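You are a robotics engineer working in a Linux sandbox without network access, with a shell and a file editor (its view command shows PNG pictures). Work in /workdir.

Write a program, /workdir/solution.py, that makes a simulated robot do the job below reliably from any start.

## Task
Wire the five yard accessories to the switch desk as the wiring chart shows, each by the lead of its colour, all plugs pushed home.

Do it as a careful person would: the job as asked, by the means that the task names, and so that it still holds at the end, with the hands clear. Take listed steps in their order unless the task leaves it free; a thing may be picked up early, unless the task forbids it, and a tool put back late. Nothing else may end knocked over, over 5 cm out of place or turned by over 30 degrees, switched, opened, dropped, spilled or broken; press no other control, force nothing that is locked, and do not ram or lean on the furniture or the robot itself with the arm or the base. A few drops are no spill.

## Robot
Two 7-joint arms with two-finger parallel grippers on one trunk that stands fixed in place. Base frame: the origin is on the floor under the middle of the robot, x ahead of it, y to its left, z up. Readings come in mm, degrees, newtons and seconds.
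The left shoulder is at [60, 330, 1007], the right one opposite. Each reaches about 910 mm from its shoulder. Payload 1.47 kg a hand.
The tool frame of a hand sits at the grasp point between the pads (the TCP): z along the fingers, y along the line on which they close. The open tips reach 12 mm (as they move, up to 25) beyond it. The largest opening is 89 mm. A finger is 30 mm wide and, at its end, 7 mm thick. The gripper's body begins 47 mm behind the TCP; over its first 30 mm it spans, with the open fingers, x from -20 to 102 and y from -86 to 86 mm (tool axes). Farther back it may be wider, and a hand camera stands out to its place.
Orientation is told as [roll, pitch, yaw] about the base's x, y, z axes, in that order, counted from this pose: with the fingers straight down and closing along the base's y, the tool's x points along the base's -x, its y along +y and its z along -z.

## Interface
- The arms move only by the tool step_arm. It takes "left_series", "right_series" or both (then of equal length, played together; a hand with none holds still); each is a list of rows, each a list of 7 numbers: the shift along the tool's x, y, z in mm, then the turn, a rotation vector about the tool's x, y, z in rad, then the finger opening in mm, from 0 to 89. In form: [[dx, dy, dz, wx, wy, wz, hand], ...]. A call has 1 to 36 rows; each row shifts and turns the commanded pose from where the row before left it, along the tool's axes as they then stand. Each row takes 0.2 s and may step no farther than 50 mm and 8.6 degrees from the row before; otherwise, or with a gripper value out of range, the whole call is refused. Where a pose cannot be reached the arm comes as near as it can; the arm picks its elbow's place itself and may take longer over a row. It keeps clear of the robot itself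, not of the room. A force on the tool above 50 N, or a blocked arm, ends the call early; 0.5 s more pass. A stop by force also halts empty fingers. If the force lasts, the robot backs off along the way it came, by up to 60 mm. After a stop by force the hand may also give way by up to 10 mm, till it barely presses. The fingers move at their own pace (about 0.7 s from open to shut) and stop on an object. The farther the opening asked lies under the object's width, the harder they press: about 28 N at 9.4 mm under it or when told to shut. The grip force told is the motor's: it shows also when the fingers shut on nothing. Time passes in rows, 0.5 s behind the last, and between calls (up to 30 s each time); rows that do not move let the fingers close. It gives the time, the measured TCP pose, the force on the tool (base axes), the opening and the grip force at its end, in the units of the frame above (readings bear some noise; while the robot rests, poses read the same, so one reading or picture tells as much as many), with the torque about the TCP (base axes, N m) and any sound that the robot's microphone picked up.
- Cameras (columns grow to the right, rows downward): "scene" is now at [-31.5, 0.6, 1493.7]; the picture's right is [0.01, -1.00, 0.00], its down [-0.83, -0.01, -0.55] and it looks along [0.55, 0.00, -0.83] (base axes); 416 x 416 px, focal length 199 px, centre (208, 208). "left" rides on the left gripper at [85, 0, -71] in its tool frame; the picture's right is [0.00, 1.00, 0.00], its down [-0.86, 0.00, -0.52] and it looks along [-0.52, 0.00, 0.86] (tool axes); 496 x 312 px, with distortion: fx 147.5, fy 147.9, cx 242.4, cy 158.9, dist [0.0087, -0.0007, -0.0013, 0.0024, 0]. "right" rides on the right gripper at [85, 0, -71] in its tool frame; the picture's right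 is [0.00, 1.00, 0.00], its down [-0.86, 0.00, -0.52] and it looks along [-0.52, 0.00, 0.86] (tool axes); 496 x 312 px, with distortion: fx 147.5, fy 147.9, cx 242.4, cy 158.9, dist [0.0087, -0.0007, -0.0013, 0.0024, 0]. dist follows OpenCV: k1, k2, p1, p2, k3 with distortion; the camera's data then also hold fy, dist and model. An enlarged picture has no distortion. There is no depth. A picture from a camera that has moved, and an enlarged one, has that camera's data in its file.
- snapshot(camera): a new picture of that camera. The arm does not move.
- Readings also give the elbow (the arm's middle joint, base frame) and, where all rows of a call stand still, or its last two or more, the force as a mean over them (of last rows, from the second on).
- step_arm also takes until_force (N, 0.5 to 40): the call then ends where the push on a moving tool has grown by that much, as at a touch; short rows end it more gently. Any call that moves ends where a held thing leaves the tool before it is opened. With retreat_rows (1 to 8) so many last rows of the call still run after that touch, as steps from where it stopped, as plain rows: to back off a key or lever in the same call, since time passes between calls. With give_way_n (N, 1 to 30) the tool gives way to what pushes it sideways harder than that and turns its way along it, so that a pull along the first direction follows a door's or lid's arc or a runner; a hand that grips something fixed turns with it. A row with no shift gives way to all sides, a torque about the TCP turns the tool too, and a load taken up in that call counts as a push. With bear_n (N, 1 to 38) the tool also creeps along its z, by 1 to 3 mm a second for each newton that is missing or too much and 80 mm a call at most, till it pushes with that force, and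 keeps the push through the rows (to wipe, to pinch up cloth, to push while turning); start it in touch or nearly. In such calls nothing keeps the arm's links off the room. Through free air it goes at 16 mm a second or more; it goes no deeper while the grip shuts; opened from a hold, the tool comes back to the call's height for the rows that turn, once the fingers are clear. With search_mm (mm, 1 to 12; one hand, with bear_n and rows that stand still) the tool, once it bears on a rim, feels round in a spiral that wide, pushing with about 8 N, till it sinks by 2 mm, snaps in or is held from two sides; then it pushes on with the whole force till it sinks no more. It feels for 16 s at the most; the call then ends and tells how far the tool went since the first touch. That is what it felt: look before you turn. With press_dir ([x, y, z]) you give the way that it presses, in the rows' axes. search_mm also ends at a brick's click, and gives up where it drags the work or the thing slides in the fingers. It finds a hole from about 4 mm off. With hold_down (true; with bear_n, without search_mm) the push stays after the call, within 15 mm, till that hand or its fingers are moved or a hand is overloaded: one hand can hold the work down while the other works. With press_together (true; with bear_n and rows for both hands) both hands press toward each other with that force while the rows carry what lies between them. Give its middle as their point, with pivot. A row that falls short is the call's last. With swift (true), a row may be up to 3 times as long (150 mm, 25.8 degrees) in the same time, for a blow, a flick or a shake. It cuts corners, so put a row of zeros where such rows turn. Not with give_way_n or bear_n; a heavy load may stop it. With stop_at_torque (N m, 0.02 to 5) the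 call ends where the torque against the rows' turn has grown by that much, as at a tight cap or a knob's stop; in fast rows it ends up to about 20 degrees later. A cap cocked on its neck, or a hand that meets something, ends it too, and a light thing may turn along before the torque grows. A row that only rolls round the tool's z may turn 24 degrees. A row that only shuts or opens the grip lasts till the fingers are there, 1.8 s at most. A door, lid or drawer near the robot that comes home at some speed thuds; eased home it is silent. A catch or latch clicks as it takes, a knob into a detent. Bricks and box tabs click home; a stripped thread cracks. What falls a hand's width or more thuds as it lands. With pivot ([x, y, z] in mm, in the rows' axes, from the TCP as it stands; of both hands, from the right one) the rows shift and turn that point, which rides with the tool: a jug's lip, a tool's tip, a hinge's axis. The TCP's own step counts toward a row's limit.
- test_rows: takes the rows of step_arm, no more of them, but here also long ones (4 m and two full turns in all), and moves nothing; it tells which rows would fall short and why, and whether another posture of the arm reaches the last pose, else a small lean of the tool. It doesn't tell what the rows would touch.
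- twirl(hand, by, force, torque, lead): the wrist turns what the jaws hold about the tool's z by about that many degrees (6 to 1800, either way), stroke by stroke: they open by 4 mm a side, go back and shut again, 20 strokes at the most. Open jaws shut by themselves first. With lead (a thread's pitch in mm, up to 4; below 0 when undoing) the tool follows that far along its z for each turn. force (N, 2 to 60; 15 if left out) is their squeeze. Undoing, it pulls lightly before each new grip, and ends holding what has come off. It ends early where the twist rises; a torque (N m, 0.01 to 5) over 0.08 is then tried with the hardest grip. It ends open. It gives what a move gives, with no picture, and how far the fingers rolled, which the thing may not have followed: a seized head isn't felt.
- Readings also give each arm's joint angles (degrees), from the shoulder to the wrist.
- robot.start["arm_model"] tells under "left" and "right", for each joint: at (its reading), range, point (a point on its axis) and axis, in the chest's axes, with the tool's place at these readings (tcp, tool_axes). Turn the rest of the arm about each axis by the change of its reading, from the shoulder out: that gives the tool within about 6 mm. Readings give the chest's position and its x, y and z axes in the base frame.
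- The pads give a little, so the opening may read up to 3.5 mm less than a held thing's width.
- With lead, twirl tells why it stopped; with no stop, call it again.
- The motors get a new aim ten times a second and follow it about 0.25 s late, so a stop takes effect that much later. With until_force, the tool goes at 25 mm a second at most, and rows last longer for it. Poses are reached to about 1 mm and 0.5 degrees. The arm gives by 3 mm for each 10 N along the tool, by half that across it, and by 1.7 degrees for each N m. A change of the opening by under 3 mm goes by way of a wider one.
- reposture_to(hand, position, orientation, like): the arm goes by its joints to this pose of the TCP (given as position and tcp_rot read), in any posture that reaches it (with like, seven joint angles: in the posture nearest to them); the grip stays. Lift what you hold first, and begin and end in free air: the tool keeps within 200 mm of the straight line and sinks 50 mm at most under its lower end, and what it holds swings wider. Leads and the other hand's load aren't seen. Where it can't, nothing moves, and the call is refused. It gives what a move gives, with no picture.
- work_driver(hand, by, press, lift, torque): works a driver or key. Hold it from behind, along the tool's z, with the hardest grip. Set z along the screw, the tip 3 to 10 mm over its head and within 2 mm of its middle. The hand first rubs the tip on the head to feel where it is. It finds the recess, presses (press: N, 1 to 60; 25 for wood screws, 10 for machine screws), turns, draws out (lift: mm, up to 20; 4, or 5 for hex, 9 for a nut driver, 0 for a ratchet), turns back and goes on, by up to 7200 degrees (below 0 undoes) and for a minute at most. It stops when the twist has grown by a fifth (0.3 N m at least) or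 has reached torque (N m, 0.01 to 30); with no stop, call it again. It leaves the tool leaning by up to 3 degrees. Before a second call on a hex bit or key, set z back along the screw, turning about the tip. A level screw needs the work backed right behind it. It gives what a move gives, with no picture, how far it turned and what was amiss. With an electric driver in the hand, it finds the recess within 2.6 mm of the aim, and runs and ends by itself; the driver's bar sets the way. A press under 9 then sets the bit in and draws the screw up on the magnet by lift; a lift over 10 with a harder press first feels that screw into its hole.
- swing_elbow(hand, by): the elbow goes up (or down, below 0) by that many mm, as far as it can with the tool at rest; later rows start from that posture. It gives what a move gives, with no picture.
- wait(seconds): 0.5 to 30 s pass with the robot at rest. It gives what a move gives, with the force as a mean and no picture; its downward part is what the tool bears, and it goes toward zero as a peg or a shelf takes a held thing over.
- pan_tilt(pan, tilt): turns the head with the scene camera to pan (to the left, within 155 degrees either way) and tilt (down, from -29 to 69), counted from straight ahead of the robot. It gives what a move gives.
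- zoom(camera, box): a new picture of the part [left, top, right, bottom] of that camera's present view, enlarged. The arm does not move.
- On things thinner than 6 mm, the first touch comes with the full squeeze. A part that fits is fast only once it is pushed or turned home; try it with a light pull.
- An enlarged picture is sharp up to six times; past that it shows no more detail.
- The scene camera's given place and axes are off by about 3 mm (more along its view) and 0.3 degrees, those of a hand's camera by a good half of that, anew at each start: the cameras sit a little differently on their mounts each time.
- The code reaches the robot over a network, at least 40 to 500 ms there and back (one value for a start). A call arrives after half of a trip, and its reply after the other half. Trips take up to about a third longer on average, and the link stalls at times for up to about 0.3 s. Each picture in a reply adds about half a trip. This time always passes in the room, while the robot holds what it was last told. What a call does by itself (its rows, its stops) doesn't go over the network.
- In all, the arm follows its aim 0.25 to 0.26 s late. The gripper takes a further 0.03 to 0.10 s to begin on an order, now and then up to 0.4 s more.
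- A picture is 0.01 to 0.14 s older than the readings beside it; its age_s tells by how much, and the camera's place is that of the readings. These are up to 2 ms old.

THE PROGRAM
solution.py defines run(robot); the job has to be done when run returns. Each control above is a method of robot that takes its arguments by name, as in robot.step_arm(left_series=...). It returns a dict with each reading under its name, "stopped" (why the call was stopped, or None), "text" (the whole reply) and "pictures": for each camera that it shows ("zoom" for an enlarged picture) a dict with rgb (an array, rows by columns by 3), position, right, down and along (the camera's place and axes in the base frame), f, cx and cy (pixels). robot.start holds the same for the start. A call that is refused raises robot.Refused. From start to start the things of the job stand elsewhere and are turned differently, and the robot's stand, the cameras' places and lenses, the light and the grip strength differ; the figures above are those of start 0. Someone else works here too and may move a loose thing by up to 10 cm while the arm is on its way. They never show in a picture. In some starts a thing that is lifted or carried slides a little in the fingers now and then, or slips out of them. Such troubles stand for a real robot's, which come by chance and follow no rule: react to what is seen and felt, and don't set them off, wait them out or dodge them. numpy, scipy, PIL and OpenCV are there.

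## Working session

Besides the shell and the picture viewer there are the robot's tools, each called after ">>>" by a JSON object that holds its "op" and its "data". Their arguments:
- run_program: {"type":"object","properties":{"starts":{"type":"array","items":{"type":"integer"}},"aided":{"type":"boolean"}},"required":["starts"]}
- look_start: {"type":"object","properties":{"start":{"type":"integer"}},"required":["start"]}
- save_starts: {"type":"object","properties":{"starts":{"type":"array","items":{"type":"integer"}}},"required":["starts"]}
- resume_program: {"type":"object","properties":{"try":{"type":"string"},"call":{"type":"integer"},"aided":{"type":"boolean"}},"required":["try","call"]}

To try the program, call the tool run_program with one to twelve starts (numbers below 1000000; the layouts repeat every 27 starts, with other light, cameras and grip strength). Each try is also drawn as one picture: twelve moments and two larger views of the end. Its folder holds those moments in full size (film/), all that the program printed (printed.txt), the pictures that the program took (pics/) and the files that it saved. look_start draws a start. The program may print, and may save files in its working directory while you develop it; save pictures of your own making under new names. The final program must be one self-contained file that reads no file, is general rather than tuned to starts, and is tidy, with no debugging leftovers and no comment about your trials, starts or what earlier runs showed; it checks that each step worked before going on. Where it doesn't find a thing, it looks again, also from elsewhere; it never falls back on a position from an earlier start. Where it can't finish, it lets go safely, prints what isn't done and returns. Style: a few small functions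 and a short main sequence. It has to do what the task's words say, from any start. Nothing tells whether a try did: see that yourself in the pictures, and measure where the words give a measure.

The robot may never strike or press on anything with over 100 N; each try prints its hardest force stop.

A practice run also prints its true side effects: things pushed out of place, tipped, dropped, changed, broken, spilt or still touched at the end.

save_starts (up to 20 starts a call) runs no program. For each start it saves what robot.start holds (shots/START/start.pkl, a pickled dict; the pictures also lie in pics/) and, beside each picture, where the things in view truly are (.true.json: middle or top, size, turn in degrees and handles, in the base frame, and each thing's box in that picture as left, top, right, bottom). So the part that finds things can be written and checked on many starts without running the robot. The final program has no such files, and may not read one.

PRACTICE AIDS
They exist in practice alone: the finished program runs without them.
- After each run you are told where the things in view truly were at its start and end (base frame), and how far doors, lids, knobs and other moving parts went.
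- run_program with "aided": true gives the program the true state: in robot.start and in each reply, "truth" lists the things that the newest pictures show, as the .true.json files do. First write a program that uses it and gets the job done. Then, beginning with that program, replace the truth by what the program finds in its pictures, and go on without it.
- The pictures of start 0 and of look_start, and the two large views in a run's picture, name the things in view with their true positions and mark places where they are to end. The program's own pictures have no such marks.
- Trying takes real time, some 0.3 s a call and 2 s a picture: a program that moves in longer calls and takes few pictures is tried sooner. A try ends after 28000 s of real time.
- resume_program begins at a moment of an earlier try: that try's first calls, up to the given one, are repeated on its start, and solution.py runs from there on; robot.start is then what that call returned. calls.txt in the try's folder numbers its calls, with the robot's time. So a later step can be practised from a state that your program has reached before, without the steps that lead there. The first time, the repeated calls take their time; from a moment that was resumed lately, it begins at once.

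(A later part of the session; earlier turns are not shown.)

```bash
cd /workdir; cat src/a_base.py src/b_desk.py
```

```text
"""Wire five accessories to the switch desk as the chart on the wall shows.

Lengths are in mm and angles in degrees. Places are in the bench frame: its origin is on the table
under the desk's middle socket, x runs into the sockets, y to the left and z up.
"""
from collections import Counter, namedtuple
from contextlib import suppress
from functools import lru_cache
from itertools import product

import cv2
import numpy as np
from numpy.linalg import inv, norm
from scipy import ndimage
from scipy.optimize import least_squares, linear_sum_assignment
from scipy.spatial.transform import Rotation

X, Y, Z = np.eye(3)
FINGERS_DOWN = np.diag([-1.0, 1.0, -1.0])
HANDS = ("left", "right")

# The sizes of the things.
DESK_TOP = (44, 105, 792)                               # half depth, half width and rough height over the floor
DESK_HEIGHT, SOCKET_Z, WALL_X = 52, 28, 88
PLUG_HALF, PLUG_RADIUS, BOOT, PIN = 12.5, 6.5, 9, 9.5   # the body, the black sleeve behind it and the pin before it
CABLE = 375
FINGER_REACH, FINGER_HALF = 25, 15                      # a fingertip's reach beyond the TCP, and half its width

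HUES = {"red": 30, "yellow": 82, "green": 172, "blue": 240}
COLOURS = (*HUES, "white")
PLUG_SCORE = (0.7, 0.92)                                # the least match for a coloured plug and for a white one
OPEN, HOVER = 22, 70                                    # the opening round a plug, and the height from which to look

SHOULDERS = {"left": np.array([60, 330, 1007]), "right": np.array([60, -330, 1007])}

# The views from which the sockets are surveyed: the hand best used, y, yaw, tilt and roll.
SURVEY = (("left", 180, 0, 30, 0), ("left", 50, -25, 30, 25), ("left", 0, 25, 30, -30),
          ("right", -215, -15, 30, 0), ("right", -170, -45, 30, 0), ("right", -150, -30, 22, -25))

Posture = namedtuple("Posture", "hand place yaw joints")    # how an arm waits, in the robot's frame
View = namedtuple("View", "rgb pose f centre")
Plug = namedtuple("Plug", "colour place yaw score")
Grip = namedtuple("Grip", "posture hold end")       # the hand's pose in the plug's frame, and that frame at the goal
Seat = namedtuple("Seat", "plug grip")


class Trouble(Exception):
    """A step did not work."""


# ---------------------------------------------------------------- geometry

def frame(position, rotation=np.eye(3)):
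    return np.vstack([np.column_stack([rotation, position]), [0, 0, 0, 1]])


def turned(yaw=0, tilt=0, roll=0):
    """Tilt points the fingers forward; roll leans the wrist to the right."""
    return Rotation.from_euler("ZXY", [yaw, roll, -tilt], degrees=True).as_matrix()


def heading(yaw):
    return turned(yaw)[:, 0]


def yaw_of(direction):
    return np.degrees(np.arctan2(direction[1], direction[0]))


def shifted(pose, by):
    return frame(by) @ pose


def nudge(six):
    """The pose with this shift and rotation vector."""
    return frame(six[:3], Rotation.from_rotvec(six[3:], degrees=True).as_matrix())


def grid(xs, ys, zs):
    return np.stack(np.meshgrid(xs, ys, zs, indexing="ij"), -1).squeeze().astype(float)


def span(middle, half, step=1.0):
    return middle + np.arange(-half, half + step / 2, step)


def project(view, points):
    local = (points - view.pose[:3, 3]) @ view.pose[:3, :3]
    return view.centre + view.f * local[..., :2] / local[..., 2:]


def sample(view, points):
    """The logarithm of the colours that a view shows at a grid of points."""
    pixels = project(view, points).astype(np.float32)
    rgb = cv2.remap(view.rgb, pixels, None, cv2.INTER_CUBIC, borderMode=cv2.BORDER_REPLICATE)
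    return np.log(rgb.astype(np.float32) + 8)


def hue_share(contrast, hue, strong):
    """From 0 to 1, how strongly a colour contrast leans toward a hue."""
    red, green, blue = np.moveaxis(contrast, -1, 0)
    chroma = ((red - green) / 2 ** 0.5 + 1j * (red + green - 2 * blue) / 6 ** 0.5) * np.exp(-1j * np.radians(hue))
    return np.clip((chroma.real - 1.2 * abs(chroma.imag)) / strong - 0.2, 0, 1).astype(np.float32)


def colour_maps(image, strong=0.35):
    """How much of each lead colour, and of black, an image in mm shows against its prevailing and its local tone."""
    grey = image.mean(-1, keepdims=True)
    ground = sum(ndimage.median_filter(part[::4, ::4], (11, 11, 1)) for part in (grey, image - grey))
    overall, local = image - np.median(ground, (0, 1)), image - cv2.resize(ground, image.shape[1::-1])
    maps = {colour: np.minimum(hue_share(overall, hue, strong), hue_share(local, hue, strong))
            for colour, hue in HUES.items()}
    plain = np.clip(1 - 1.5 * sum(maps.values()), 0, 1)
    light = cv2.morphologyEx(cv2.blur(image.max(-1), (3, 3)), cv2.MORPH_TOPHAT, np.ones((21, 21), np.uint8))
    dark = cv2.morphologyEx(image.max(-1), cv2.MORPH_BLACKHAT, np.ones((13, 13), np.uint8))
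    maps["white"] = plain * np.clip(np.maximum(local.mean(-1), np.minimum(light - 0.1, 0.08)) / 0.15, -0.3, 1)
    maps["black"] = plain * np.clip((np.minimum(-local.max(-1), dark + 0.1) - 0.2) / 0.6, 0, 1)
    return maps


def rows_between(start, end, gap, step, turn):
    """Rows for step_arm that lead straight from one pose to another."""
    shift = (inv(start) @ end)[:3, 3]
    twist = Rotation.from_matrix(start[:3, :3].T @ end[:3, :3]).as_rotvec()
    count = int(max(norm(shift) / step, np.degrees(norm(twist)) / turn)) + 1
    return [[*map(float, Rotation.from_rotvec(-twist * i / count).apply(shift) / count),
             *map(float, twist / count), float(gap)] for i in range(count)]


# ---------------------------------------------------------------- the robot

class Rig:
    """The robot, with its poses and pictures told in the bench frame."""

    def __init__(self, robot):
        self.robot, self.state = robot, robot.start
        self.bench = np.eye(4)
        self.postures = [folded(hand) for hand in HANDS]
        self.gap = dict.fromkeys(HANDS, 89)
        self.mount_error = dict.fromkeys(HANDS + ("scene",), np.eye(4))
        self.wide = {name: self.view(picture, name) for name, picture in robot.start["pictures"].items()}
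        self.mount = {hand: inv(self.pose(hand)) @ self.wide[hand].pose for hand in HANDS}

    def call(self, control, **arguments):
        try:
            self.state = {**self.state, **getattr(self.robot, control)(**arguments)}
        except self.robot.Refused as refusal:
            raise Trouble(f"{control} was refused: {refusal}") from refusal
        trace_call(self, control, arguments)  # DBG
        return self.state

    def pose(self, hand):
        rotation = Rotation.from_euler("xyz", self.state[hand + "_tcp_rot"], degrees=True).as_matrix()
        return inv(self.bench) @ frame(self.state[hand + "_position"], rotation @ FINGERS_DOWN)

    def opening(self, hand):
        return self.state[hand + "_finger_gap"]

    def rows(self, hand, poses, step, turn=8):
        poses = [self.pose(hand), *poses]
        return [row for a, b in zip(poses, poses[1:]) for row in rows_between(a, b, self.gap[hand], step, turn)]

    def reaches(self, hand, poses):
        reply = self.call("test_rows", **{hand + "_series": self.rows(hand, poses, 200, 45)})
        return "every row is in reach" in reply["text"]

    def step(self, hand, rows, **options):
        """Play some rows; True if they were stopped early."""
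        return bool(self.call("step_arm", **{hand + "_series": rows}, **options)["stopped"])

    def feel(self, hand, pose, force, step=2):
        """Creep toward a pose; True if the hand met something on the way."""
        return self.step(hand, self.rows(hand, [pose], step)[:36], until_force=force)

    def move(self, hand, *poses, step=40, within=20):
        rows = self.rows(hand, poses, step)
        for first in range(0, len(rows), 36):
            if self.step(hand, rows[first:first + 36]):
                raise Trouble(f"the {hand} arm was stopped: {self.state['stopped']}")
        if norm(self.pose(hand)[:3, 3] - poses[-1][:3, 3]) > within:
            raise Trouble(f"the {hand} arm fell short of its aim")

    def settle(self, hand, pose, within):
        """Take up what the arm has stayed short of a pose."""
        for _ in range(5):
            error = pose[:3, 3] - self.pose(hand)[:3, 3]
            if norm(error) > within:
                self.move(hand, shifted(pose, -0.3 * error))

    def grip(self, hand, gap):
        self.gap[hand] = gap
        self.step(hand, [[0, 0, 0, 0, 0, 0, gap]] * 2)

    def view(self, picture, camera):
        axes = np.column_stack([picture[name] for name in ("right", "down", "along")])
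        pose = inv(self.bench) @ frame(picture["position"], axes) @ self.mount_error[camera]
        return View(np.ascontiguousarray(picture["rgb"]), pose, picture["f"], np.array([picture["cx"], picture["cy"]]))

    def look(self, camera, point, half_width):
        """An enlarged picture that shows about half_width to either side of the point."""
        wide = self.wide[camera]
        pose = self.pose(camera) @ self.mount[camera] if camera in HANDS else inv(self.bench) @ wide.pose
        size = np.array(wide.rgb.shape[1::-1])
        half = size / 2 * min(1, 2 * wide.f * half_width / (size[0] * (inv(pose) @ [*point, 1])[2]))
        middle = np.clip(project(wide._replace(pose=pose), point), half, size - half)
        box = [int(round(edge)) for edge in (*(middle - half), *(middle + half))]
        return self.view(self.call("zoom", camera=camera, box=box)["pictures"]["zoom"], camera)


def folded(hand):
    """The posture with the hand beside its shoulder, clear of the room wherever the robot stands."""
    side = np.sign(SHOULDERS[hand][1])
    return Posture(hand, np.array([130, 470 * side, 1090]), 45 * side, (10, -79, -22, 137, -25, 118, -141))


def working_postures(bench):
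    """The right arm waits pointing at the table's right front; its wrist's stop takes a posture on either side."""
    way = yaw_of((bench @ [-300, -480, 0, 1])[:3] - SHOULDERS["right"])
    place = SHOULDERS["right"] + 500 * heading(way)
    return [folded("left"), *(Posture("right", place, way + twist, (way, 10, 0, 101, 0, 69, wrist))
                              for twist, wrist in ((-35, -145), (80, 100)))]


def strangeness(rig, posture):
    """How far the arm's joints are from a posture."""
    return abs(np.subtract(posture.joints, rig.state[posture.hand + "_joint angles"])).max()


def nearest_posture(rig, hand):
    return min((each for each in rig.postures if each.hand == hand), key=lambda each: strangeness(rig, each))


def park(rig, posture):
    """Take an arm to its waiting place, and there into this posture, from which it drifts as it works."""
    now = nearest_posture(rig, posture.hand)
    waiting = inv(rig.bench) @ frame(now.place, turned(now.yaw) @ FINGERS_DOWN)
    if norm(waiting - rig.pose(now.hand)) > 30:
        rig.move(now.hand, waiting, within=np.inf)
    for rise in (0, 10, 20):
        if strangeness(rig, posture) > 12:
            with suppress(Trouble):
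                rig.call("reposture_to", hand=posture.hand, position=(posture.place + rise * Z).tolist(),
                         orientation=[0, 0, float(posture.yaw)], like=list(map(float, posture.joints)))
                return


def view_from(rig, hand, pose, point, half_width):
    """Look at a point with this hand, or else the other, at a pose. Gives the hand and the view, or nothing."""
    for posture in sorted(rig.postures, key=lambda each: each.hand != hand):
        park(rig, posture)
        if rig.reaches(posture.hand, [pose]):
            rig.move(posture.hand, pose)
            view = rig.look(posture.hand, point, half_width)
            park(rig, posture)
            return [(posture.hand, view)]
    return []


# ---------------------------------------------------------------- desk, sockets and chart

def find_desk(view):
    """The bench frame, roughly, from the desk's green top; None if that is not in the view."""
    depth, width, height = DESK_TOP
    points = grid(span(500, 500, 4), span(0, 800, 4), height)
    red, green, blue = np.moveaxis(sample(view, points), -1, 0)
    mask = (green - red > np.median(green - red) + 0.13) & (green - blue > np.median(green - blue) - 0.1)
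    fits = []
    for yaw in np.arange(-90, 90, 1.5):
        local = abs(grid(span(0, 160, 4), span(0, 160, 4), 0) @ turned(yaw))
        outside = np.maximum(local[..., 0] - depth, local[..., 1] - width)
        inner, rim = np.clip(0.5 - outside / 4, 0, 1), np.clip(1 - abs(outside - 12) / 12, 0, 1)
        score = cv2.filter2D(mask.astype(np.float32), -1, inner / inner.sum() - rim / rim.sum())
        fits.append((score.max(), yaw, np.unravel_index(score.argmax(), score.shape)))
    score, yaw, cell = max(fits)
    if score < 0.5:
        return None
    yaw += 180 * (heading(yaw) @ points[cell] < 0)
    return frame(points[cell] - depth * heading(yaw) - DESK_HEIGHT * Z, turned(yaw))


def find_rings(view, around):
    """Picture places of the sockets near y = around: the spots on the face with round symmetry."""
    points = grid(0, span(around, 130, 0.25), span(SOCKET_Z, 22, 0.25))
    grey = cv2.GaussianBlur(np.exp(sample(view, points).mean(-1)), (0, 0), 1.5)
    radius = norm(grid(span(0, 6, 0.25), span(0, 6, 0.25), 0), axis=-1)
    bands = [np.clip(1 - abs(radius - middle) / 0.4, 0, 1) for middle in np.arange(2, 5.7, 0.4)]
    disc = sum(bands)
    mean, square = (cv2.filter2D(image, -1, disc / disc.sum()) for image in (grey, grey ** 2))
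    round_part = sum((cv2.filter2D(grey, -1, band / band.sum()) - mean) ** 2 * band.sum() for band in bands)
    score = round_part / disc.sum() / (square - mean ** 2 + (0.04 * mean) ** 2)
    pixels = project(view, points[(score == ndimage.maximum_filter(score, 61)) & (score > 0.7)])
    return [pixel for pixel in pixels if min(*pixel, *(view.rgb.shape[1::-1] - pixel)) > 15]


def fit_sockets(sightings):
    """Fit the bench frame and the errors of the hand cameras' mounts to sightings (hand, view, pixel).

    Gives the frame's correction, the mount errors, the sockets' y and the worst misfit.
    """
    def parts(p):
        return nudge([p[0], 0, p[1], 0, 0, p[2]]), {"left": nudge(p[3:9]), "right": nudge(p[9:15])}

    def on_face(p):
        bench, errors = parts(p)
        for hand, view, pixel in sightings:
            camera = inv(bench) @ view.pose @ errors[hand]
            ray = camera[:3, :3] @ [*(pixel - view.centre) / view.f, 1]
            yield (camera[:3, 3] - ray * camera[0, 3] / ray[0])[1:]

    def misfit(p, which, trust):
        y, z = np.transpose(list(on_face(p)))
        usual_error = np.tile([2, 2, 2, 0.2, 0.2, 0.2], 2)
        return np.r_[y - ndimage.mean(y, which, which), z - SOCKET_Z, trust * p[3:] / usual_error]

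    fit = least_squares(misfit, np.zeros(15), args=(np.arange(len(sightings)), 10), loss="soft_l1")
    sightings = [sighting for sighting, (_, z) in zip(sightings, on_face(fit.x)) if abs(z - SOCKET_Z) < 5]
    for _ in range(2):
        y = np.array(list(on_face(fit.x)))[:, 0]
        which = np.searchsorted(np.sort(y)[:-1][np.diff(np.sort(y)) > 12], y)
        fit = least_squares(misfit, fit.x, args=(which, 0.6), loss="soft_l1")
    y = np.array(list(on_face(fit.x)))[:, 0]
    return *parts(fit.x), ndimage.median(y, which, np.unique(which)), abs(fit.fun).max()


def label_of(views, y):
    """The number or name printed over a socket, from the view that shows it largest."""
    half_width, half_height = (8, 6.2) if abs(y) < DESK_TOP[1] else (18, 5.3)
    points = grid(0, span(y, half_width, 0.25), span(SOCKET_Z + 16.4, half_height, 0.25))

    def area(view):
        corners = project(view, points[[0, 0, -1, -1], [0, -1, -1, 0]]).astype(np.float32)
        return cv2.contourArea(corners) * (corners.min() > 0 and (corners < view.rgb.shape[1::-1]).all())

    return cv2.GaussianBlur(sample(max(views, key=area), points).mean(-1), (0, 0), 1.3)


def find_bars(view):
    """The left and right end of each coloured line of the chart that the view shows."""
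    points = grid(WALL_X, span(0, 500), span(350, 250))
    bars = {}
    maps = colour_maps(sample(view, points))
    for colour in HUES:
        solid = ndimage.binary_opening(maps[colour] > 0.4, np.ones((60, 2)))
        labels, count = ndimage.label(solid)
        for cells in (points[labels == i + 1] for i in range(count)):
            length, thickness = np.ptp(cells[:, 1:], axis=0)
            if 180 < length < 250 and thickness < 25:
                bars[colour] = [cells.mean(0) + side * length / 2 * Y for side in (1, -1)]
    return bars


def read_chart(view, labels):
    """The two sockets of each colour, left one first; the lead without a coloured line gets those left over."""
    def likeness(middle, half_width, label):
        crops = (grid(WALL_X, span(middle[1], half_width, step), span(middle[2], 18, step))
                 for step in np.arange(0.45, 0.6, 0.02))
        return max(cv2.matchTemplate(sample(view, crop).mean(-1), label, cv2.TM_CCOEFF_NORMED).max() for crop in crops)

    bars = find_bars(view)
    if len(bars) < len(HUES):
        raise Trouble("the chart's lines were not all seen")
    wiring = {colour: [] for colour in COLOURS}
    for end, (offset, half_width) in enumerate(((19 * Y + 7 * Z, 24), (-58 * Y + 7 * Z, 50))):
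        sockets = [y for y in labels if (abs(y) > DESK_TOP[1]) == end]
        table = np.array([[likeness(bars[colour][end] + offset, half_width, labels[y]) for y in sockets]
                          for colour in HUES])
        rows, chosen = linear_sum_assignment(-table)
        if table[rows, chosen].min() < 0.6:
            raise Trouble("the chart's words match no label")
        for colour, index in zip(COLOURS, [*chosen, *np.setdiff1d(range(len(sockets)), chosen)]):
            wiring[colour].append(sockets[index])
    return {colour: sorted(ys, reverse=True) for colour, ys in wiring.items()}


def locate_bench(rig, pans):
    """Set the bench frame roughly from the scene camera, and turn the head toward the work."""
    def turn_head(pan):
        rig.call("pan_tilt", pan=float(pan), tilt=50)
        rig.wide["scene"] = rig.view(rig.call("snapshot", camera="scene")["pictures"]["scene"], "scene")
        return rig.wide["scene"]

    rig.bench = np.eye(4)
    for pan in pans:
        bench = find_desk(turn_head(pan))
        if bench is not None:
            turn_head(yaw_of(bench @ [-100, -100, 0, 1]))
            rig.bench, rig.postures = bench, working_postures(bench)
            return
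    raise Trouble("the switch desk was not found")


def survey(rig, distance):
    """Look along the sockets with both hands; refine the bench frame and the cameras. Gives each socket's label."""
    views = []
    for hand, y, *angles in SURVEY:
        target, pose = np.array([0, y, SOCKET_Z + 5]), frame([0, 0, 0], turned(*angles) @ FINGERS_DOWN)
        pose = shifted(pose, target - (pose @ rig.mount[hand] @ [0, 0, distance, 1])[:3])
        views += [(*seen, y) for seen in view_from(rig, hand, pose, target, 0.54 * distance)]
    log("views", [(h, y) for h, _, y in views])  # DBG
    sightings = [(hand, view, pixel) for hand, view, y in views for pixel in find_rings(view, y)]
    if len(sightings) < 10:
        raise Trouble("too few sockets were seen")
    correction, errors, ys, misfit = fit_sockets(sightings)
    middle = ys[abs(ys).argmin()]
    correction = correction @ frame(middle * Y)
    log("survey", len(sightings), ys - middle, round(misfit, 2), correction[:3, 3], errors["left"][:3, 3], errors["right"][:3, 3], (rig.bench @ correction)[:3, 3])  # DBG
    if sorted(Counter(abs(ys - middle) < DESK_TOP[1]).values()) != [len(COLOURS)] * 2 or misfit > 3:
        raise Trouble("the sockets were not all seen")
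    rig.bench = rig.bench @ correction
    rig.mount_error.update({hand: rig.mount_error[hand] @ errors[hand] for hand in HANDS})
    views = [view._replace(pose=inv(correction) @ view.pose @ errors[hand]) for hand, view, _ in views]
    return {y: label_of(views, y) for y in ys - middle}


def find_wiring(rig):
    """Find the desk, its sockets and the chart, and read which sockets each colour joins."""
    for distance, pans in ((205, (0, 35, -35)), (240, (15, -15, 50)), (220, (-15, 25, -50))):
        try:
            clear_hands(rig)
            locate_bench(rig, pans)
            labels = survey(rig, distance)
            bars = find_bars(rig.look("scene", [WALL_X, 0, 300], 450))
            if bars:
                return read_chart(rig.look("scene", np.mean(list(bars.values()), (0, 1)) - 30 * Y, 250), labels)
        except Trouble as trouble:
            print(f"Looking again: {trouble}.")
    raise Trouble("the wiring could not be read")
```

```bash
cd /workdir; cat src/c_leads.py
```

```text
# ---------------------------------------------------------------- plugs and cables

def part_kernel(yaw, slope, back, front, radius):
    """Answers to a round part that lies along yaw and is seen from a slant: its outline less its sides."""
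    cells = grid(span(0, 44), span(0, 44), 0)
    local = [(cells - height * slope) @ turned(yaw) for height in (-0.8 * radius, 0, 0.8 * radius)]
    along = np.min([abs(p[..., 0] - (back + front) / 2) - (front - back) / 2 for p in local], 0)
    across = np.min([abs(p[..., 1]) - radius * share for p, share in zip(local, (0.9, 1, 0.9))], 0)
    outside = np.maximum(along, across)
    inner = np.clip(0.5 - outside, 0, 1)
    rim = np.clip(1 - abs(outside - 3) / 3, 0, 1) * (along < (6 if radius == PLUG_RADIUS else 0))
    return inner / inner.sum() - rim / rim.sum()


def find_plugs(view, points, colours, yaws):
    """The plugs of these colours on a level grid of points, best first."""
    maps = colour_maps(sample(view, points))
    sight = points.mean((0, 1)) - view.pose[:3, 3]
    slope = sight * [1, 1, 0] / -sight[2]
    best = {colour: np.zeros((2, *points.shape[:2])) for colour in colours}
    disc = cv2.getStructuringElement(cv2.MORPH_ELLIPSE, (9, 9))
    solid = {colour: (2 * cv2.morphologyEx(layer, cv2.MORPH_OPEN, disc) + layer) / 3 for colour, layer in maps.items()}
    for yaw in yaws:
        body = part_kernel(yaw, slope, -PLUG_HALF, PLUG_HALF, PLUG_RADIUS)
        cable = part_kernel(yaw, slope, -40, -PLUG_HALF - BOOT - 2, 2)
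        boot = cv2.filter2D(maps["black"], -1, part_kernel(yaw, slope, -PLUG_HALF - BOOT, -PLUG_HALF - 1, 2.8))
        for colour, (top, top_yaw) in best.items():
            score = cv2.filter2D(solid[colour], -1, body) + 0.25 * cv2.filter2D(maps[colour], -1, cable) + 0.6 * boot
            top_yaw[score > top], top[:] = yaw, np.maximum(top, score)
    plugs = [Plug(colour, points[cell], top_yaw[cell], top[cell]) for colour, (top, top_yaw) in best.items()
             for cell in zip(*np.nonzero((top == ndimage.maximum_filter(top, 21)) & (top > 0.3)))]
    return sorted(plugs, key=lambda plug: -plug.score)


def tail(plug):
    """Where the cable leaves a plug."""
    return plug.place - (PLUG_HALF + BOOT) * heading(plug.yaw)


def value_at(layer, points, places):
    """The values of a map over a level grid of points at some places."""
    cells = np.moveaxis((places - points[0, 0])[..., :2], -1, 0)
    return ndimage.map_coordinates(layer, cells, order=1)


def cable_maps(view, points):
    """The thin lines of each colour on a level grid of points. In glare a white cable shows by its shade alone."""
    image = sample(view, points)
    maps = colour_maps(image, strong=0.14)
    blue = cv2.GaussianBlur(image[..., 2], (0, 0), 0.7)
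    light, shade = (cv2.morphologyEx(blue, kind, np.ones((7, 7), np.uint8)) / 0.1
                    for kind in (cv2.MORPH_TOPHAT, cv2.MORPH_BLACKHAT))
    glare = cv2.dilate(blue, np.ones((9, 9), np.uint8)) > np.log(250)
    plain = sum(maps[colour] for colour in HUES) < 0.3
    maps["white"] = np.clip(np.maximum(np.minimum(maps["white"], light), shade * glare * plain), 0, 1)
    return {colour: maps[colour] * (1 - cv2.blur(maps[colour], (15, 15))) for colour in COLOURS}


def trace_cable(layer, points, first, second=None, step=5):
    """The course of a plug's cable, to the second if that is given: the smooth line that runs most on the layer."""
    bends = np.radians([-24, -15, -8, -3, 0, 3, 8, 15, 24])
    paths, angles, scores = tail(first)[None, None], np.radians([first.yaw + 180]), np.zeros(1)
    for left in range(CABLE - step, -1, -step):
        parents = np.repeat(np.arange(len(paths)), len(bends))
        bend = np.tile(bends, len(paths))
        angles = angles[parents] + bend
        tips = paths[parents, -1] + step * np.column_stack([np.cos(angles), np.sin(angles), 0 * angles])
        too_far = np.maximum(0, norm(tips - tail(second), axis=1) - left - 15) if second else 0
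        scores = scores[parents] + value_at(layer, points, tips) - 3 * bend ** 2 - 0.05 * too_far
        order = np.argsort(-scores)
        states = np.column_stack([tips[order, :2] / 2, angles[order] * 6]).round()
        keep = order[np.sort(np.unique(states, axis=0, return_index=True)[1])[:600]]
        paths = np.concatenate([paths[parents[keep]], tips[keep, None]], 1)
        angles, scores = angles[keep], scores[keep]
    return paths[0] * [1, 1, 0]


def seated_plug(colour, y):
    return Plug(colour, np.array([-PLUG_HALF, y, SOCKET_Z]), 0, 0)


def loose_plugs(view, points, colours, yaws, seated):
    """The plugs on the table in a view, without the seated ones that are seen against it."""
    eye = view.pose[:3, 3]

    def covers(other, plug):
        sight = (plug.place - eye) / norm(plug.place - eye)
        return other.colour == plug.colour and norm(np.cross(sight, other.place - eye)) < 8

    return [plug for plug in find_plugs(view, points, colours, yaws)
            if plug.place[0] < -4 and not any(covers(seat.plug, plug) for seat in seated.values())]


def scene_views(rig):
    """Views of the table's halves, each with the y of its middle and its half width."""
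    return [(rig.look("scene", [-140, y, 0], 260), y, 200) for y in (90, -290)]


def hand_views(rig):
    """Views of the table from over it, for plugs that the scene camera misses."""
    views = []
    for hand, y, yaw in (("left", 170, 0), ("left", 10, 0), ("right", -150, -45), ("right", -330, -45)):
        pose = frame([-150, y, 210], turned(yaw) @ FINGERS_DOWN)
        views += [(view, y, 120) for _, view in view_from(rig, hand, pose, [-140, y, 0], 300)]
    return views


def list_moves(views, wiring, seated):
    """The loose plugs that the views (view, y, half width) show, each with the y of the socket that it belongs in."""
    free = {colour: [y for y in ys if y not in seated] for colour, ys in wiring.items()}
    colours = [colour for colour in COLOURS if free[colour]]
    found = [plug for view, y, half in views
             for plug in loose_plugs(view, grid(span(-150, 180), span(y, half + 30), PLUG_RADIUS), colours,
                                     range(-180, 180, 10), seated)
             if abs(plug.place[1] - y) < half and plug.score > PLUG_SCORE[plug.colour == "white"]]
    moves = []
    for colour in colours:
        plugs = []
        for plug in sorted(found, key=lambda plug: -plug.score):
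            if plug.colour == colour and all(norm(plug.place - other.place) > 12 for other in plugs):
                plugs.append(plug)
        plugs = plugs[:len(free[colour])]
        leftward = np.cross(Z, sum((heading(plug.yaw) for plug in plugs), X / 2))
        plugs.sort(key=lambda plug: -plug.place @ leftward)
        if len(plugs) == 1:
            free[colour].sort(key=lambda y: abs(y - plugs[0].place[1]))
        moves += zip(plugs, free[colour])
    return moves


def scan_table(rig, wiring, seated):
    """The moves still to make, from the scene camera and, if plugs are missing there, from the hands' as well."""
    views = scene_views(rig)
    moves = list_moves(views, wiring, seated)
    check_scan(rig, views, moves)  # DBG
    if len(moves) + len(seated) < 2 * len(wiring):
        views += hand_views(rig)
        moves = list_moves(views, wiring, seated)
        check_scan(rig, views[2:], moves)  # DBG
    return moves


def sight_plug(rig, hand, plug, seated):
    """The plug as the hand's camera sees it near the place where it is expected, or None."""
    view = rig.look(hand, plug.place, 110)
    points = grid(span(plug.place[0], 70), span(plug.place[1], 70), plug.place[2])
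    found = loose_plugs(view, points, [plug.colour], span(plug.yaw, 30, 3), seated)
    dump_sight(rig, view, plug, found)  # DBG
    return next((seen for seen in found if norm(seen.place - plug.place) < 22 and seen.score > 0.5), None)


# ---------------------------------------------------------------- the order of the work

def likely_course(first, second):
    """Points in the table's plane along two plugs and the bow that their cable will about take."""
    t = np.linspace(0, 1, 60)[:, None]
    for bow in range(300, 0, -10):
        a, d = tail(first), tail(second)
        b, c = a - bow * heading(first.yaw), d - bow * heading(second.yaw)
        course = ((1 - t) ** 3 * a + 3 * t * (1 - t) * ((1 - t) * b + t * c) + t ** 3 * d)[:, :2]
        if norm(np.diff(course, axis=0), axis=1).sum() < CABLE:
            break
    return np.vstack([first.place[:2], course, second.place[:2]]).astype(np.float32)


def next_move(moves, wiring, tries):
    """The first move of the order in which seated plugs and their cables cover the loose plugs least."""
    loose = {y: plug for plug, y in moves}

    @lru_cache(None)
    def course(colour, still_loose):
        return likely_course(*(loose[y] if y in still_loose else seated_plug(colour, y) for y in wiring[colour]))

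    def cost(y, left):
        plug, total = loose[y], 20 * (tries[y] // 4) * (len(left) == len(loose))
        spot = (plug.place - 6 * heading(plug.yaw))[:2]
        for colour, ys in wiring.items():
            open_ends = left.intersection(ys)
            total += 20 * sum(spot[0] > -70 and abs(spot[1] - socket) < 26 for socket in set(ys) - open_ends)
            if len(open_ends) == 2:
                if colour == plug.colour:
                    other, = open_ends - {y}
                    crossing = np.sign(y - other) * (loose[other].place[1] - y) > -20
                    total += abs(plug.place[1] - y) / 100 + 3 * crossing
                continue
            cable = course(colour, open_ends)
            if colour == plug.colour:
                cable = cable[30:] if y == ys[0] else cable[:-30]
            else:
                total += 3 * (cv2.pointPolygonTest(cable, tuple(spot), False) > 0) + 0.5 * len(open_ends)
            total += 10 * np.clip((34 - norm(cable - spot, axis=1).min()) / 16, 0, 1)
        return total

    @lru_cache(None)
    def best(left):
        return min(((cost(y, left) + best(left - {y})[0] - 1e-5 * y * len(left), y) for y in left), default=(0, None))

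    y = best(frozenset(loose))[1]
    log("plan", round(best(frozenset(loose))[0], 1), loose[y].colour, loose[y].place, loose[y].yaw, "->", round(y))  # DBG
    return loose[y], y


def lead_in_the_way(moves, wiring):
    """The plugs of a loose lead that lies left of both its sockets, where other leads will be wired over it."""
    for colour, ys in wiring.items():
        plugs = [plug for plug, _ in moves if plug.colour == colour]
        others = [y for plug, y in moves if plug.colour != colour]
        if len(plugs) == 2 and min(plug.place[1] for plug in plugs) > ys[0] + 40 and max(others, default=-1e3) > ys[0]:
            return plugs
    return None
```

```bash
cd /workdir; cat src/d_work.py; cat dev/dbg.py; cat dev/brief.sh
```

```text
# ---------------------------------------------------------------- handling

def plug_frame(plug):
    return frame(plug.place, turned(plug.yaw))


def rolled(angle):
    return nudge([0, 0, 0, angle, 0, 0])


def hold_for(tilt):
    """The hand's pose in a plug's frame: the plug's nose stands out, and the fingertips pass over cables."""
    cos, sin = np.cos(np.radians(tilt)), np.sin(np.radians(tilt))
    tip_height = max(5, FINGER_HALF * sin + 1)
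    place = [7 - FINGER_HALF * cos - FINGER_REACH * sin, 0, tip_height + FINGER_REACH * cos - PLUG_RADIUS]
    return frame(place, turned(0, tilt) @ FINGERS_DOWN)


def above(pose):
    """A pose from which the hand can travel without meeting the accessories."""
    return shifted(pose, [-40, 0, 150])


def lifted(pose):
    return shifted(pose, [-12, 0, 45])


def before(pose):
    return shifted(pose, [-45, 0, 25])


def choose_grip(rig, plug, goal, turn):
    """A grip with which the whole move is in reach, with the hand turned so on the plug; None if there is none."""
    def strain(posture):
        shoulder = inv(rig.bench) @ [*SHOULDERS[posture.hand], 1]
        return max(norm(end.place - shoulder[:3]) for end in (plug, goal)) + strangeness(rig, posture) / 100

    rolls = (0, -15, -30) if goal.place[2] == SOCKET_Z else (0,)
    for roll, posture, tilt in product(rolls, sorted(rig.postures, key=strain), (8, 14, 20)):
        park(rig, posture)
        hold = rolled(0.4 * roll) @ frame(0 * Z, turned(turn)) @ hold_for(tilt)
        grip = Grip(posture, hold, plug_frame(goal) @ rolled(0.6 * roll))
        start, end = plug_frame(plug) @ hold, grip.end @ hold
        hovers = [plug_frame(plug) @ frame([5, side, HOVER], turned(side)) @ hold for side in (-8, 8)]
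        if rig.reaches(posture.hand, [above(start), *hovers, start, lifted(start), before(end), shifted(end, 12 * X),
                                      shifted(end, [5, 0, HOVER]), above(end)]):
            log("grip", posture.hand, posture.joints[6], "tilt", tilt, "roll", roll, "turn", turn, goal.place, goal.yaw)  # DBG
            return grip
    return None


def check_hold(rig, hand, thing):
    least, most = {"plug": (11, 15), "cable": (1, 4.6)}[thing]
    if not least < rig.opening(hand) < most:
        raise Trouble(f"no single {thing} is between the fingers")


def close_on_plug(rig, hand, pose):
    """Bring the open fingers down on both sides of a plug, and shut them."""
    for height in (11, 0):
        if not rig.feel(hand, shifted(pose, height * Z), 5, step=4):
            rig.settle(hand, shifted(pose, height * Z), 1.2)
        elif rig.pose(hand)[2, 3] > pose[2, 3] + 3:
            raise Trouble("the fingers did not get down beside the plug")
    rig.grip(hand, 0)
    check_hold(rig, hand, "plug")


def pick_plug(rig, hand, plug, hold, seated):
    """Find the plug with the hand's camera and take it. Gives the hold as it has come out."""
    rig.gap[hand] = OPEN
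    rig.move(hand, above(plug_frame(plug) @ hold))
    for _ in range(3):
        rig.move(hand, shifted(plug_frame(plug) @ hold, HOVER * Z))
        guess, plug = plug, sight_plug(rig, hand, plug, seated)
        if plug is None:
            raise Trouble(f"the {guess.colour} plug is no longer where it was seen")
        if norm(plug.place - guess.place) < 10 and abs(plug.yaw - guess.yaw) < 13:
            break
    target = plug_frame(plug) @ hold
    close_on_plug(rig, hand, target)
    note_hold(rig, hand, plug, inv(target) @ rig.pose(hand))  # DBG
    return hold @ frame((inv(target) @ rig.pose(hand))[:3, 3] * [1, 0, 1])


def push(rig, hand):
    """Push along the socket till it resists; True if the plug was heard to snap in."""
    rig.feel(hand, shifted(rig.pose(hand), 25 * X), 17)
    log("  push", rig.pose(hand)[:3, 3], "snap" in rig.state["text"])  # DBG
    return "snap" in rig.state["text"]


def feel_for_hole(rig, hand):
    """Feel round for the socket with a pin that has met its rim; True if the plug was heard to snap in."""
    rig.step(hand, [[0] * 7] * 3, bear_n=16, search_mm=6, press_dir=rig.pose(hand)[0, :3].tolist())
    log("  search", rig.pose(hand)[:3, 3], rig.state["text"].split("\n")[-1][:200])  # DBG
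    return "snap" in rig.state["text"]


def grip_anew(rig, hand, home):
    """Let a plug that has jammed part of the way in lie straight in its socket, and push it on from a square grip."""
    if rig.pose(hand)[0, 3] < home[0, 3] - PIN / 2:
        return False
    rig.grip(hand, OPEN)
    rig.move(hand, shifted(home, -4 * X), step=5)
    rig.settle(hand, shifted(home, -4 * X), 1)
    rig.grip(hand, 0)
    log("  regrip", rig.opening(hand))  # DBG
    check_hold(rig, hand, "plug")
    return push(rig, hand)


def push_home(rig, hand, aim, home):
    """Push the held plug into its socket till it snaps in, and then once more."""
    rig.move(hand, shifted(aim, -17 * X), step=15)
    rig.settle(hand, shifted(aim, -14 * X), 0.9)
    check_hold(rig, hand, "plug")
    note_pre(rig, hand, aim)  # DBG
    if not (any(way(rig, hand) for way in (push, push, feel_for_hole, push)) or grip_anew(rig, hand, home)):
        raise Trouble("the plug did not snap in")
    push(rig, hand)


def release(rig, hand):
    """Open the fingers and draw them off along their own line."""
    rig.grip(hand, OPEN)
    rig.move(hand, rig.pose(hand) @ frame(-45 * Z), step=15)


def lay_down(rig, hand, pose):
    """Lower what the hand holds onto the table and let go."""
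    rig.move(hand, shifted(pose, 25 * Z), step=20)
    rig.feel(hand, pose, 3, step=3)
    release(rig, hand)


def standing_out(rig, seat):
    """How far a plug stands out of its socket, as the hand sees it from above; infinite if it is not there."""
    hand = seat.grip.posture.hand
    rig.move(hand, shifted(seat.grip.end @ seat.grip.hold, HOVER * Z))
    seen = sight_plug(rig, hand, seat.plug, {})
    out, aside, _ = seat.plug.place - seen.place if seen else np.full(3, np.inf)
    return out if abs(aside) < 6 and out < PIN + 4 else np.inf


def is_home(rig, seat):
    """Look whether a plug is in its socket, and push it home if it stands out."""
    hand, out = seat.grip.posture.hand, standing_out(rig, seat)
    if 0.5 < out < np.inf:
        log("  OUT", out, seat.plug.place)  # DBG
        close_on_plug(rig, hand, shifted(seat.grip.end @ seat.grip.hold, -out * X))
        push(rig, hand)
        push(rig, hand)
        release(rig, hand)
        out = standing_out(rig, seat)
    return out < 2.5


def stopovers(plug, y):
    """Places, nearer and straighter, for a plug that no grip takes to its socket; each with the hand's turn on it."""
    place = np.array([-120, (plug.place[1] + y) / 2, PLUG_RADIUS])
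    for yaw, turn in product((np.clip(plug.yaw, -20, 20), plug.yaw - np.clip(plug.yaw, -60, 60)), (0, 180)):
        yield plug._replace(place=place, yaw=yaw), turn


def wire_plug(rig, plug, y, seated):
    """Take a loose plug to its socket and push it home, or else to a place from where that can be done."""
    socket = seated_plug(plug.colour, y)
    for goal, turn in [(socket, 0), *stopovers(plug, y)]:
        grip = choose_grip(rig, plug, goal, turn)
        if grip:
            break
    else:
        raise Trouble(f"the {plug.colour} plug is out of reach")
    hand = grip.posture.hand
    aim = grip.end @ pick_plug(rig, hand, plug, grip.hold, seated)
    rig.move(hand, lifted(rig.pose(hand)), before(aim), step=20)
    if goal is not socket:
        lay_down(rig, hand, aim)
        return
    push_home(rig, hand, aim, grip.end @ grip.hold)
    release(rig, hand)
    seated[y] = Seat(socket, grip)
    if not is_home(rig, seated[y]):
        del seated[y]
        raise Trouble(f"the {plug.colour} plug did not stay in its socket")


def pinch_cable(rig, hand, colour, piece, pose):
    """Find a piece of cable with the hand's camera and take it by its middle, where the pose has the fingers."""
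    rig.gap[hand] = OPEN
    rig.move(hand, shifted(pose, 110 * Z))
    middle = piece[len(piece) // 2]
    points = grid(span(middle[0], 90), span(middle[1], 90), 2)
    view = rig.look(hand, middle, 130)
    shifts = grid(span(0, 16), span(0, 16), 0).reshape(-1, 1, 3)
    match = value_at(cable_maps(view, points)[colour], points, piece + shifts).mean(1)
    log("  bend", match.max().round(2), shifts[match.argmax(), 0]); dump(num("bend"), view, piece=piece)  # DBG
    if match.max() < 0.18:
        raise Trouble(f"the {colour} cable is no longer where it was seen")
    pose = shifted(pose, shifts[match.argmax(), 0])
    rig.move(hand, shifted(pose, 18 * Z), step=25)
    rig.settle(hand, shifted(pose, 18 * Z), 1.5)
    rig.feel(hand, shifted(pose, -5 * Z), 3, step=3)
    rig.grip(hand, 0)
    log("  pinch", rig.pose(hand)[:3, 3], rig.opening(hand))  # DBG
    check_hold(rig, hand, "cable")


def look_at_cables(rig):
    """A grid of points over the table, and the scene camera's map of each cable on it."""
    points = grid(span(-180, 200), span(-50, 380), 2)
    return points, cable_maps(rig.look("scene", [-150, -50, 0], 400), points)


def trace_leads(rig, moves):
    """The course of each cable that has both plugs loose."""
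    points, maps = look_at_cables(rig)
    pairs = {colour: [plug for plug, _ in moves if plug.colour == colour] for colour in COLOURS}
    return {colour: trace_cable(maps[colour], points, *pair) for colour, pair in pairs.items() if len(pair) == 2}


def pinch_pose(course, index):
    """The right hand's pose with its fingertips on the table on both sides of a cable."""
    yaw = yaw_of(course[index + 2] - course[index - 2]) % 180 - 180
    return frame(course[index - 3:index + 4].mean(0) + FINGER_REACH * Z, turned(yaw) @ FINGERS_DOWN)


def freest_spot(course, others, choice, liking):
    """Of a choice of indices, one near that liked at which the fingers can take a cable without meeting the others."""
    def cost(index):
        pose = pinch_pose(course, index)
        local = abs((others - pose[:3, 3]) @ pose[:3, :3])
        room = np.maximum(local[:, 0] - FINGER_HALF, local[:, 1] - OPEN / 2 - 7).min(initial=99)
        return 5 * max(0, 5 - room) + abs(index - liking)

    return min(choice, key=cost)


def drag_clear(rig, plug):
    """Draw a plug that the fingers do not get at onto open table, by its cable."""
    points, maps = look_at_cables(rig)
    course = trace_cable(maps[plug.colour], points, plug)
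    others = points[sum(maps[colour] for colour in HUES if colour != plug.colour) > 0.3]
    index = freest_spot(course, others, range(9, 26), 9)

    def merit(end):
        trailing = end + (5 * index + PLUG_HALF + BOOT) * heading(yaw_of(plug.place - end))
        room = norm(others - trailing, axis=1).min(initial=40)
        return room + min(0, end[0] + 250) + min(0, -60 - trailing[0]) - norm(end - course[index]) / 20

    end = max((course[index] - far * heading(yaw) for far, yaw in product((45, 70, 95), range(-75, 76, 15))), key=merit)
    start = Plug(plug.colour, course[index], yaw_of(course[index - 2] - course[index + 2]), 0)
    goal = start._replace(place=end, yaw=yaw_of(plug.place - end))
    log("drag", index, start.place, start.yaw, "to", end, goal.yaw, merit(end))  # DBG
    grip = choose_grip(rig, start, goal, 0) or choose_grip(rig, start, goal, 180)
    if not grip:
        raise Trouble(f"the {plug.colour} cable is out of reach")
    hand = grip.posture.hand
    rig.move(hand, above(plug_frame(start) @ grip.hold))
    pinch_cable(rig, hand, plug.colour, course[index - 9:index + 10], plug_frame(start) @ grip.hold)
    rig.move(hand, shifted(rig.pose(hand), 6 * Z), shifted(grip.end @ grip.hold, 8 * Z), step=10)
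    release(rig, hand)


def laying_path(landing, yaw, tilt, hanging):
    """Poses that set the hanging plugs down at the landing and draw the cable out behind them."""
    def pose(back, height, share):
        tips = frame(landing - back * heading(yaw) + height * Z, turned(yaw - 90, share * tilt) @ FINGERS_DOWN)
        return tips @ frame(-FINGER_REACH * Z)

    arc = [pose(0.85 * hanging * np.sin(a), 0.9 * hanging * np.cos(a) + 12, 0.5 + 0.5 * np.cos(a))
           for a in np.radians(range(15, 91, 15))]
    return [pose(0, hanging + 30, 1), *arc]


def choose_laying(rig, way_up, hanging, clear_y):
    """A laying path to the right of clear_y that the right arm reaches, as it will the plugs laid there."""
    landings = ((-125, 45), (-160, 55), (-110, 20), (-200, 70), (-235, 85))
    for margin, tilt, (x, yaw) in product((60, 35, 10), (15, 30), landings):
        landing = np.array([x, clear_y - margin, 0])
        way_down = laying_path(landing, yaw, tilt, hanging)
        regrasp = frame(landing + 100 * Z, turned(-45, 8) @ FINGERS_DOWN)
        if rig.reaches("right", [*way_up, *way_down, regrasp]):
            log("laying", x, clear_y - margin, yaw, tilt)  # DBG
            return way_down
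    raise Trouble("there is no place for the lead within reach")


def set_aside(rig, plugs, moves, attempt):
    """Carry a whole lead by the bend of its cable to the free table right of the others."""
    hand, colour = "right", plugs[0].colour
    park(rig, rig.postures[1])
    courses = trace_leads(rig, moves)
    course = courses.pop(colour)
    others = np.vstack([np.empty((0, 3)), *courses.values()])
    middle = len(course) // 2
    index = freest_spot(course, others, range(middle - 11, middle + 12), middle + (11, 0, 6, -6)[attempt % 4])
    hanging = 5 * max(index, len(course) - 1 - index) + PLUG_HALF
    grasp, toward = pinch_pose(course, index), np.mean([plug.place for plug in plugs], 0) * [1, 1, 0] - course[index]
    way_in = frame([-170, -100, 200], turned(-70) @ FINGERS_DOWN)
    way_up = [shifted(grasp, 0.1 * toward + 100 * Z), shifted(grasp, 0.4 * toward + (hanging + 30) * Z)]
    log("aside", index - len(course) // 2, course[index], ypr(grasp))  # DBG
    way_down = choose_laying(rig, [way_in, grasp, *way_up], hanging, others[others[:, 0] > -190, 1].min(initial=-270))
    rig.move(hand, way_in)
    pinch_cable(rig, hand, colour, course[index - 9:index + 10], grasp)
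    rig.move(hand, *way_up, step=15)
    rig.move(hand, way_down[0], step=15)
    rig.call("wait", seconds=1)
    check_hold(rig, hand, "cable")
    film(rig, "hang")  # DBG
    rig.move(hand, *way_down[1:], step=10)
    release(rig, hand)


def put_down(rig, hand):
    """Lower what the hand still holds onto the open table."""
    pose = rig.pose(hand)
    if rig.opening(hand) > 1 and pose[2, 3] > FINGER_REACH + 12:
        place = np.clip(pose[:3, 3], [-240, -450, 0], [-80, 200, 500])
        rig.move(hand, frame(place, pose[:3, :3]), step=10)
        lay_down(rig, hand, frame([*place[:2], FINGER_REACH + 5], pose[:3, :3]))


def clear_hands(rig):
    """Let go of whatever is still held, and take both arms to their waiting places."""
    for hand in HANDS:
        with suppress(Trouble):
            if rig.gap[hand] == 0:
                put_down(rig, hand)
        with suppress(Trouble):
            if rig.gap[hand] == 0:
                release(rig, hand)
            if rig.pose(hand)[2, 3] < 190:
                rig.move(hand, shifted(rig.pose(hand), [-40, 0, 200 - rig.pose(hand)[2, 3]]))
        park(rig, nearest_posture(rig, hand))


# ---------------------------------------------------------------- the job

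def wire_loose_plugs(rig, wiring, seated):
    """Seat one plug after another, looking at the table anew before each."""
    tries = Counter()
    for _ in range(24):
        moves = scan_table(rig, wiring, seated) if len(seated) < 2 * len(wiring) else []
        if not moves:
            return
        lead = lead_in_the_way(moves, wiring) if tries["aside"] < 4 else None
        plug, y = (None, "aside") if lead else next_move(moves, wiring, tries)
        tries[y] += 1
        try:
            if lead:
                set_aside(rig, lead, moves, tries[y])
            elif tries[y] % 3:
                wire_plug(rig, plug, y, seated)
            else:
                drag_clear(rig, plug)
        except Trouble as trouble:
            print(f"Trying again: {trouble}.")
            log("TROUBLE", trouble)  # DBG
            if max(tries.values()) > 5: clear_hands(rig); return  # DBG
        clear_hands(rig)


def inspect(rig, seated):
    """Look at every seated plug again, and strike off those that have come out."""
    for posture in rig.postures:
        ys = sorted(y for y, seat in seated.items() if seat.grip.posture is posture)
        if ys:
            park(rig, posture)
            rig.move(posture.hand, above(seated[ys[0]].grip.end @ seated[ys[0]].grip.hold))
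        for y in ys:
            if not is_home(rig, seated[y]):
                log("  GONE", y)  # DBG
                del seated[y]
        clear_hands(rig)


def run(robot):
    rig, wiring, seated = Rig(robot), {}, {}
    for _ in range(3):
        try:
            wiring = wiring or find_wiring(rig)
            wire_loose_plugs(rig, wiring, seated)
            log("inspect")  # DBG
            inspect(rig, seated)
            if len(seated) == 2 * len(wiring):
                break
            break  # DBG
        except Trouble as trouble:
            print(f"Trying again: {trouble}.")
            log("STOPPED", trouble)  # DBG
            clear_hands(rig)
    undone = [colour for colour in COLOURS if not wiring or any(y not in seated for y in wiring[colour])]
    print(f"Not wired: {', '.join(undone)}." if undone else "All five leads are wired and pushed home.")
    final(rig, wiring, seated)  # DBG

import pickle, glob
np.set_printoptions(suppress=True,precision=1,linewidth=200)
def log(*a): print(*a,file=open('log.txt','a'))
def dump(name,view,**extra):
    pickle.dump(dict(view._asdict(),**extra),open(name+'.pkl','wb'))
def ypr(T):
    y,r,t=Rotation.from_matrix(T[:3,:3]@FINGERS_DOWN).as_euler('ZXY',degrees=True); return np.array([y,-t,r])
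CALLS=[0]
def trace_call(rig,control,args):
    CALLS[0]+=1; s=rig.state
    h=next((h for h in HANDS if h+'_series' in args or args.get('hand')==h),None)
    if h is None or control=='test_rows': return
    extra=[l for l in s['text'].split('\n') if not l.startswith(('left_','right_','chest','head','t:')) and 'joints allow' not in l]
    el=(inv(rig.bench)@[*s[h+'_elbow'],1])[:3]
    print(CALLS[0],round(s['t'],1),control,h,rig.pose(h)[:3,3],ypr(rig.pose(h)),'F',rig.bench[:3,:3].T@s[h+'_ft_force'],'gap',s[h+'_finger_gap'],'J',np.round(s[h+'_joint angles']),'el',el.round(),s['stopped'],extra,file=open('moves.txt','a'))
    if 'leant' in s['text'] or 'passed its limit' in s['text'] or 'blocked' in s['text']: log('  CONTACT',CALLS[0],extra)
    if any(w in s['text'] for w in('pop','thud','click')): log('  HEARD',round(s['t']),extra)
def true_plugs(rig):
    T=rig.state.get('truth')
    if not T: return []
    T=T['things'] if isinstance(T,dict) else T; yb=np.degrees(np.arctan2(rig.bench[1,0],rig.bench[0,0]))
    return [(t['name'].split()[0],(inv(rig.bench)@[*t['centre'],1])[:3],(t['yaw']-yb)%180-90,t.get('tilt',90)) for t in T if t['name'].endswith('plug')]
def nearest(rig,colour,place):
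    return min((t for t in true_plugs(rig) if t[0]==colour),key=lambda t:norm(t[1]-place),default=None)
def num(p): return f"{p}{len(glob.glob(p+'*.pkl')):02}"
def dump_scan(rig,view,y): dump(num('scan'),view,y=y,truth=true_plugs(rig),t=rig.state['t'])
def check_scan(rig,views,moves):
    o=[]; n=num('scan')
    for v,y,_ in views: dump_scan(rig,v,y)
    for p,y in moves:
        t=nearest(rig,p.colour,p.place); e=''
        if t and (norm(t[1]-p.place)>14 or abs((p.yaw-t[2]+90)%180-90)>15): e=f' BAD{t[1:]}'
        o.append(f"{p.colour[0]}({p.place[0]:.0f},{p.place[1]:.0f},{p.yaw:.0f}|{p.score:.1f}){e}")
    log(f"{n} t={rig.state['t']:.0f}",' '.join(o))
def dump_sight(rig,view,plug,found):
    n=num('sight'); dump(n,view,plug=tuple(plug),truth=true_plugs(rig)); t=nearest(rig,plug.colour,plug.place)
    f=[p for p in found if norm(p.place-plug.place)<22][:1]
    log(' ',n,*[f"off {p.place-plug.place} {p.yaw-plug.yaw:.0f} score {p.score:.2f}"+(f" err {p.place-t[1]} {(p.yaw-t[2]+90)%180-90:.0f} tilt {t[3]}" if t else '') for p in f])
def note_hold(rig,hand,plug,hold): log('  hold',hold[:3,3],rig.opening(hand))
def note_pre(rig,hand,home):
    T=rig.pose(hand); v=rig.look(hand,(T@[-12,0,22,1])[:3],45); ts=[t for t in true_plugs(rig)]
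    t=min(ts,key=lambda t:norm(t[1]-(T@[-10,0,22,1])[:3]),default=None); n=num('pre'); dump(n,v,tcp=T,home=home,truth=t)
    log(' ',n,T[:3,3]-home[:3,3],ypr(T),t)
def film(rig,name): dump(num(name),rig.look('scene',[-140,-50,60],420))
def final(rig,wiring,seated):
    film(rig,'end'); ts=true_plugs(rig); bad=[]
    for c,ys in wiring.items():
        for y in ys:
            if not any(t[0]==c and norm(t[1]-[-12.5,y,28])<3.6 for t in ts): bad.append((c,round(y),nearest(rig,c,np.array([-12.5,y,28]))))
    log('RESULT t',round(rig.state['t']),'seated',len(seated),'bad',bad if ts else '?')
# brief.sh run-prefix : condensed logs
cd /workdir
for r in runs/$1*; do echo "== $r"; python3 - $r <<'P'
import sys,re
o=[]; l=''; outs=[]
for l2 in open(sys.argv[1]+'/log.txt'):
    prev,l=l,l2.rstrip()
    if l.startswith('survey'):
        m=re.match(r'survey (\d+) \[(.*?)\] (\S+) .*\[(.*?)\]$',l); o.append(f'survey {m[1]} n={len(m[2].split())} fit {m[3]} [{m[4]}]')
    elif l.startswith('scan'):
        sc=l.split()[0]
        if 'BAD' in l: o.append(l[:260])
    elif l.startswith('plan'):
        m=re.match(r'plan (\S+) (\w+) \[\s*(\S+)\s+(\S+).*\] (\S+) -> (\S+)',l); o.append(f'{sc} c{m[1]} {m[2]}({m[3][:-1]},{m[4][:-1]},{float(m[5]):.0f})->{m[6]}')
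    elif l.startswith('grip'): w=l.split(); o[-1]+=f' {w[1][0].upper()}{"+" if int(w[2])>0 else ""} t{w[4]}'+(f' r{w[6]}' if w[6]!='0' else '')+('' if '28. ]' in l else ' STOPOVER '+' '.join(w[7:]))
    elif l.startswith('  sight'):
        m=re.search(r'score (\S+)',l)
        if m and o[-1].startswith('inspect'): o[-1]+=' '+l.split('[')[1].split()[0]
        if not m or float(m[1])<0.8: o[-1]+=' |'+l.split()[0]+(' '+m[1] if m else ' none')
    elif l.startswith('  push'):
        if prev.startswith('  pre') and 'True' in l or prev.startswith('  push') and 'True' in prev: pass
        else: o[-1]+=' |push '+l.split('[')[1].split()[0]+' '+l.split()[-1]
    elif l.startswith(('  pre','  hold')): pass
    elif l.startswith('aside'): o.append(re.sub(r'(\.\d)\d+',r'\1',l))
    elif l.startswith(('  bend','  pinch','TROUBLE','  ')): o[-1]+=' |'+l.strip()[:150]
    else: o.append(l[:260])
print('\n'.join(o))
P
done
```

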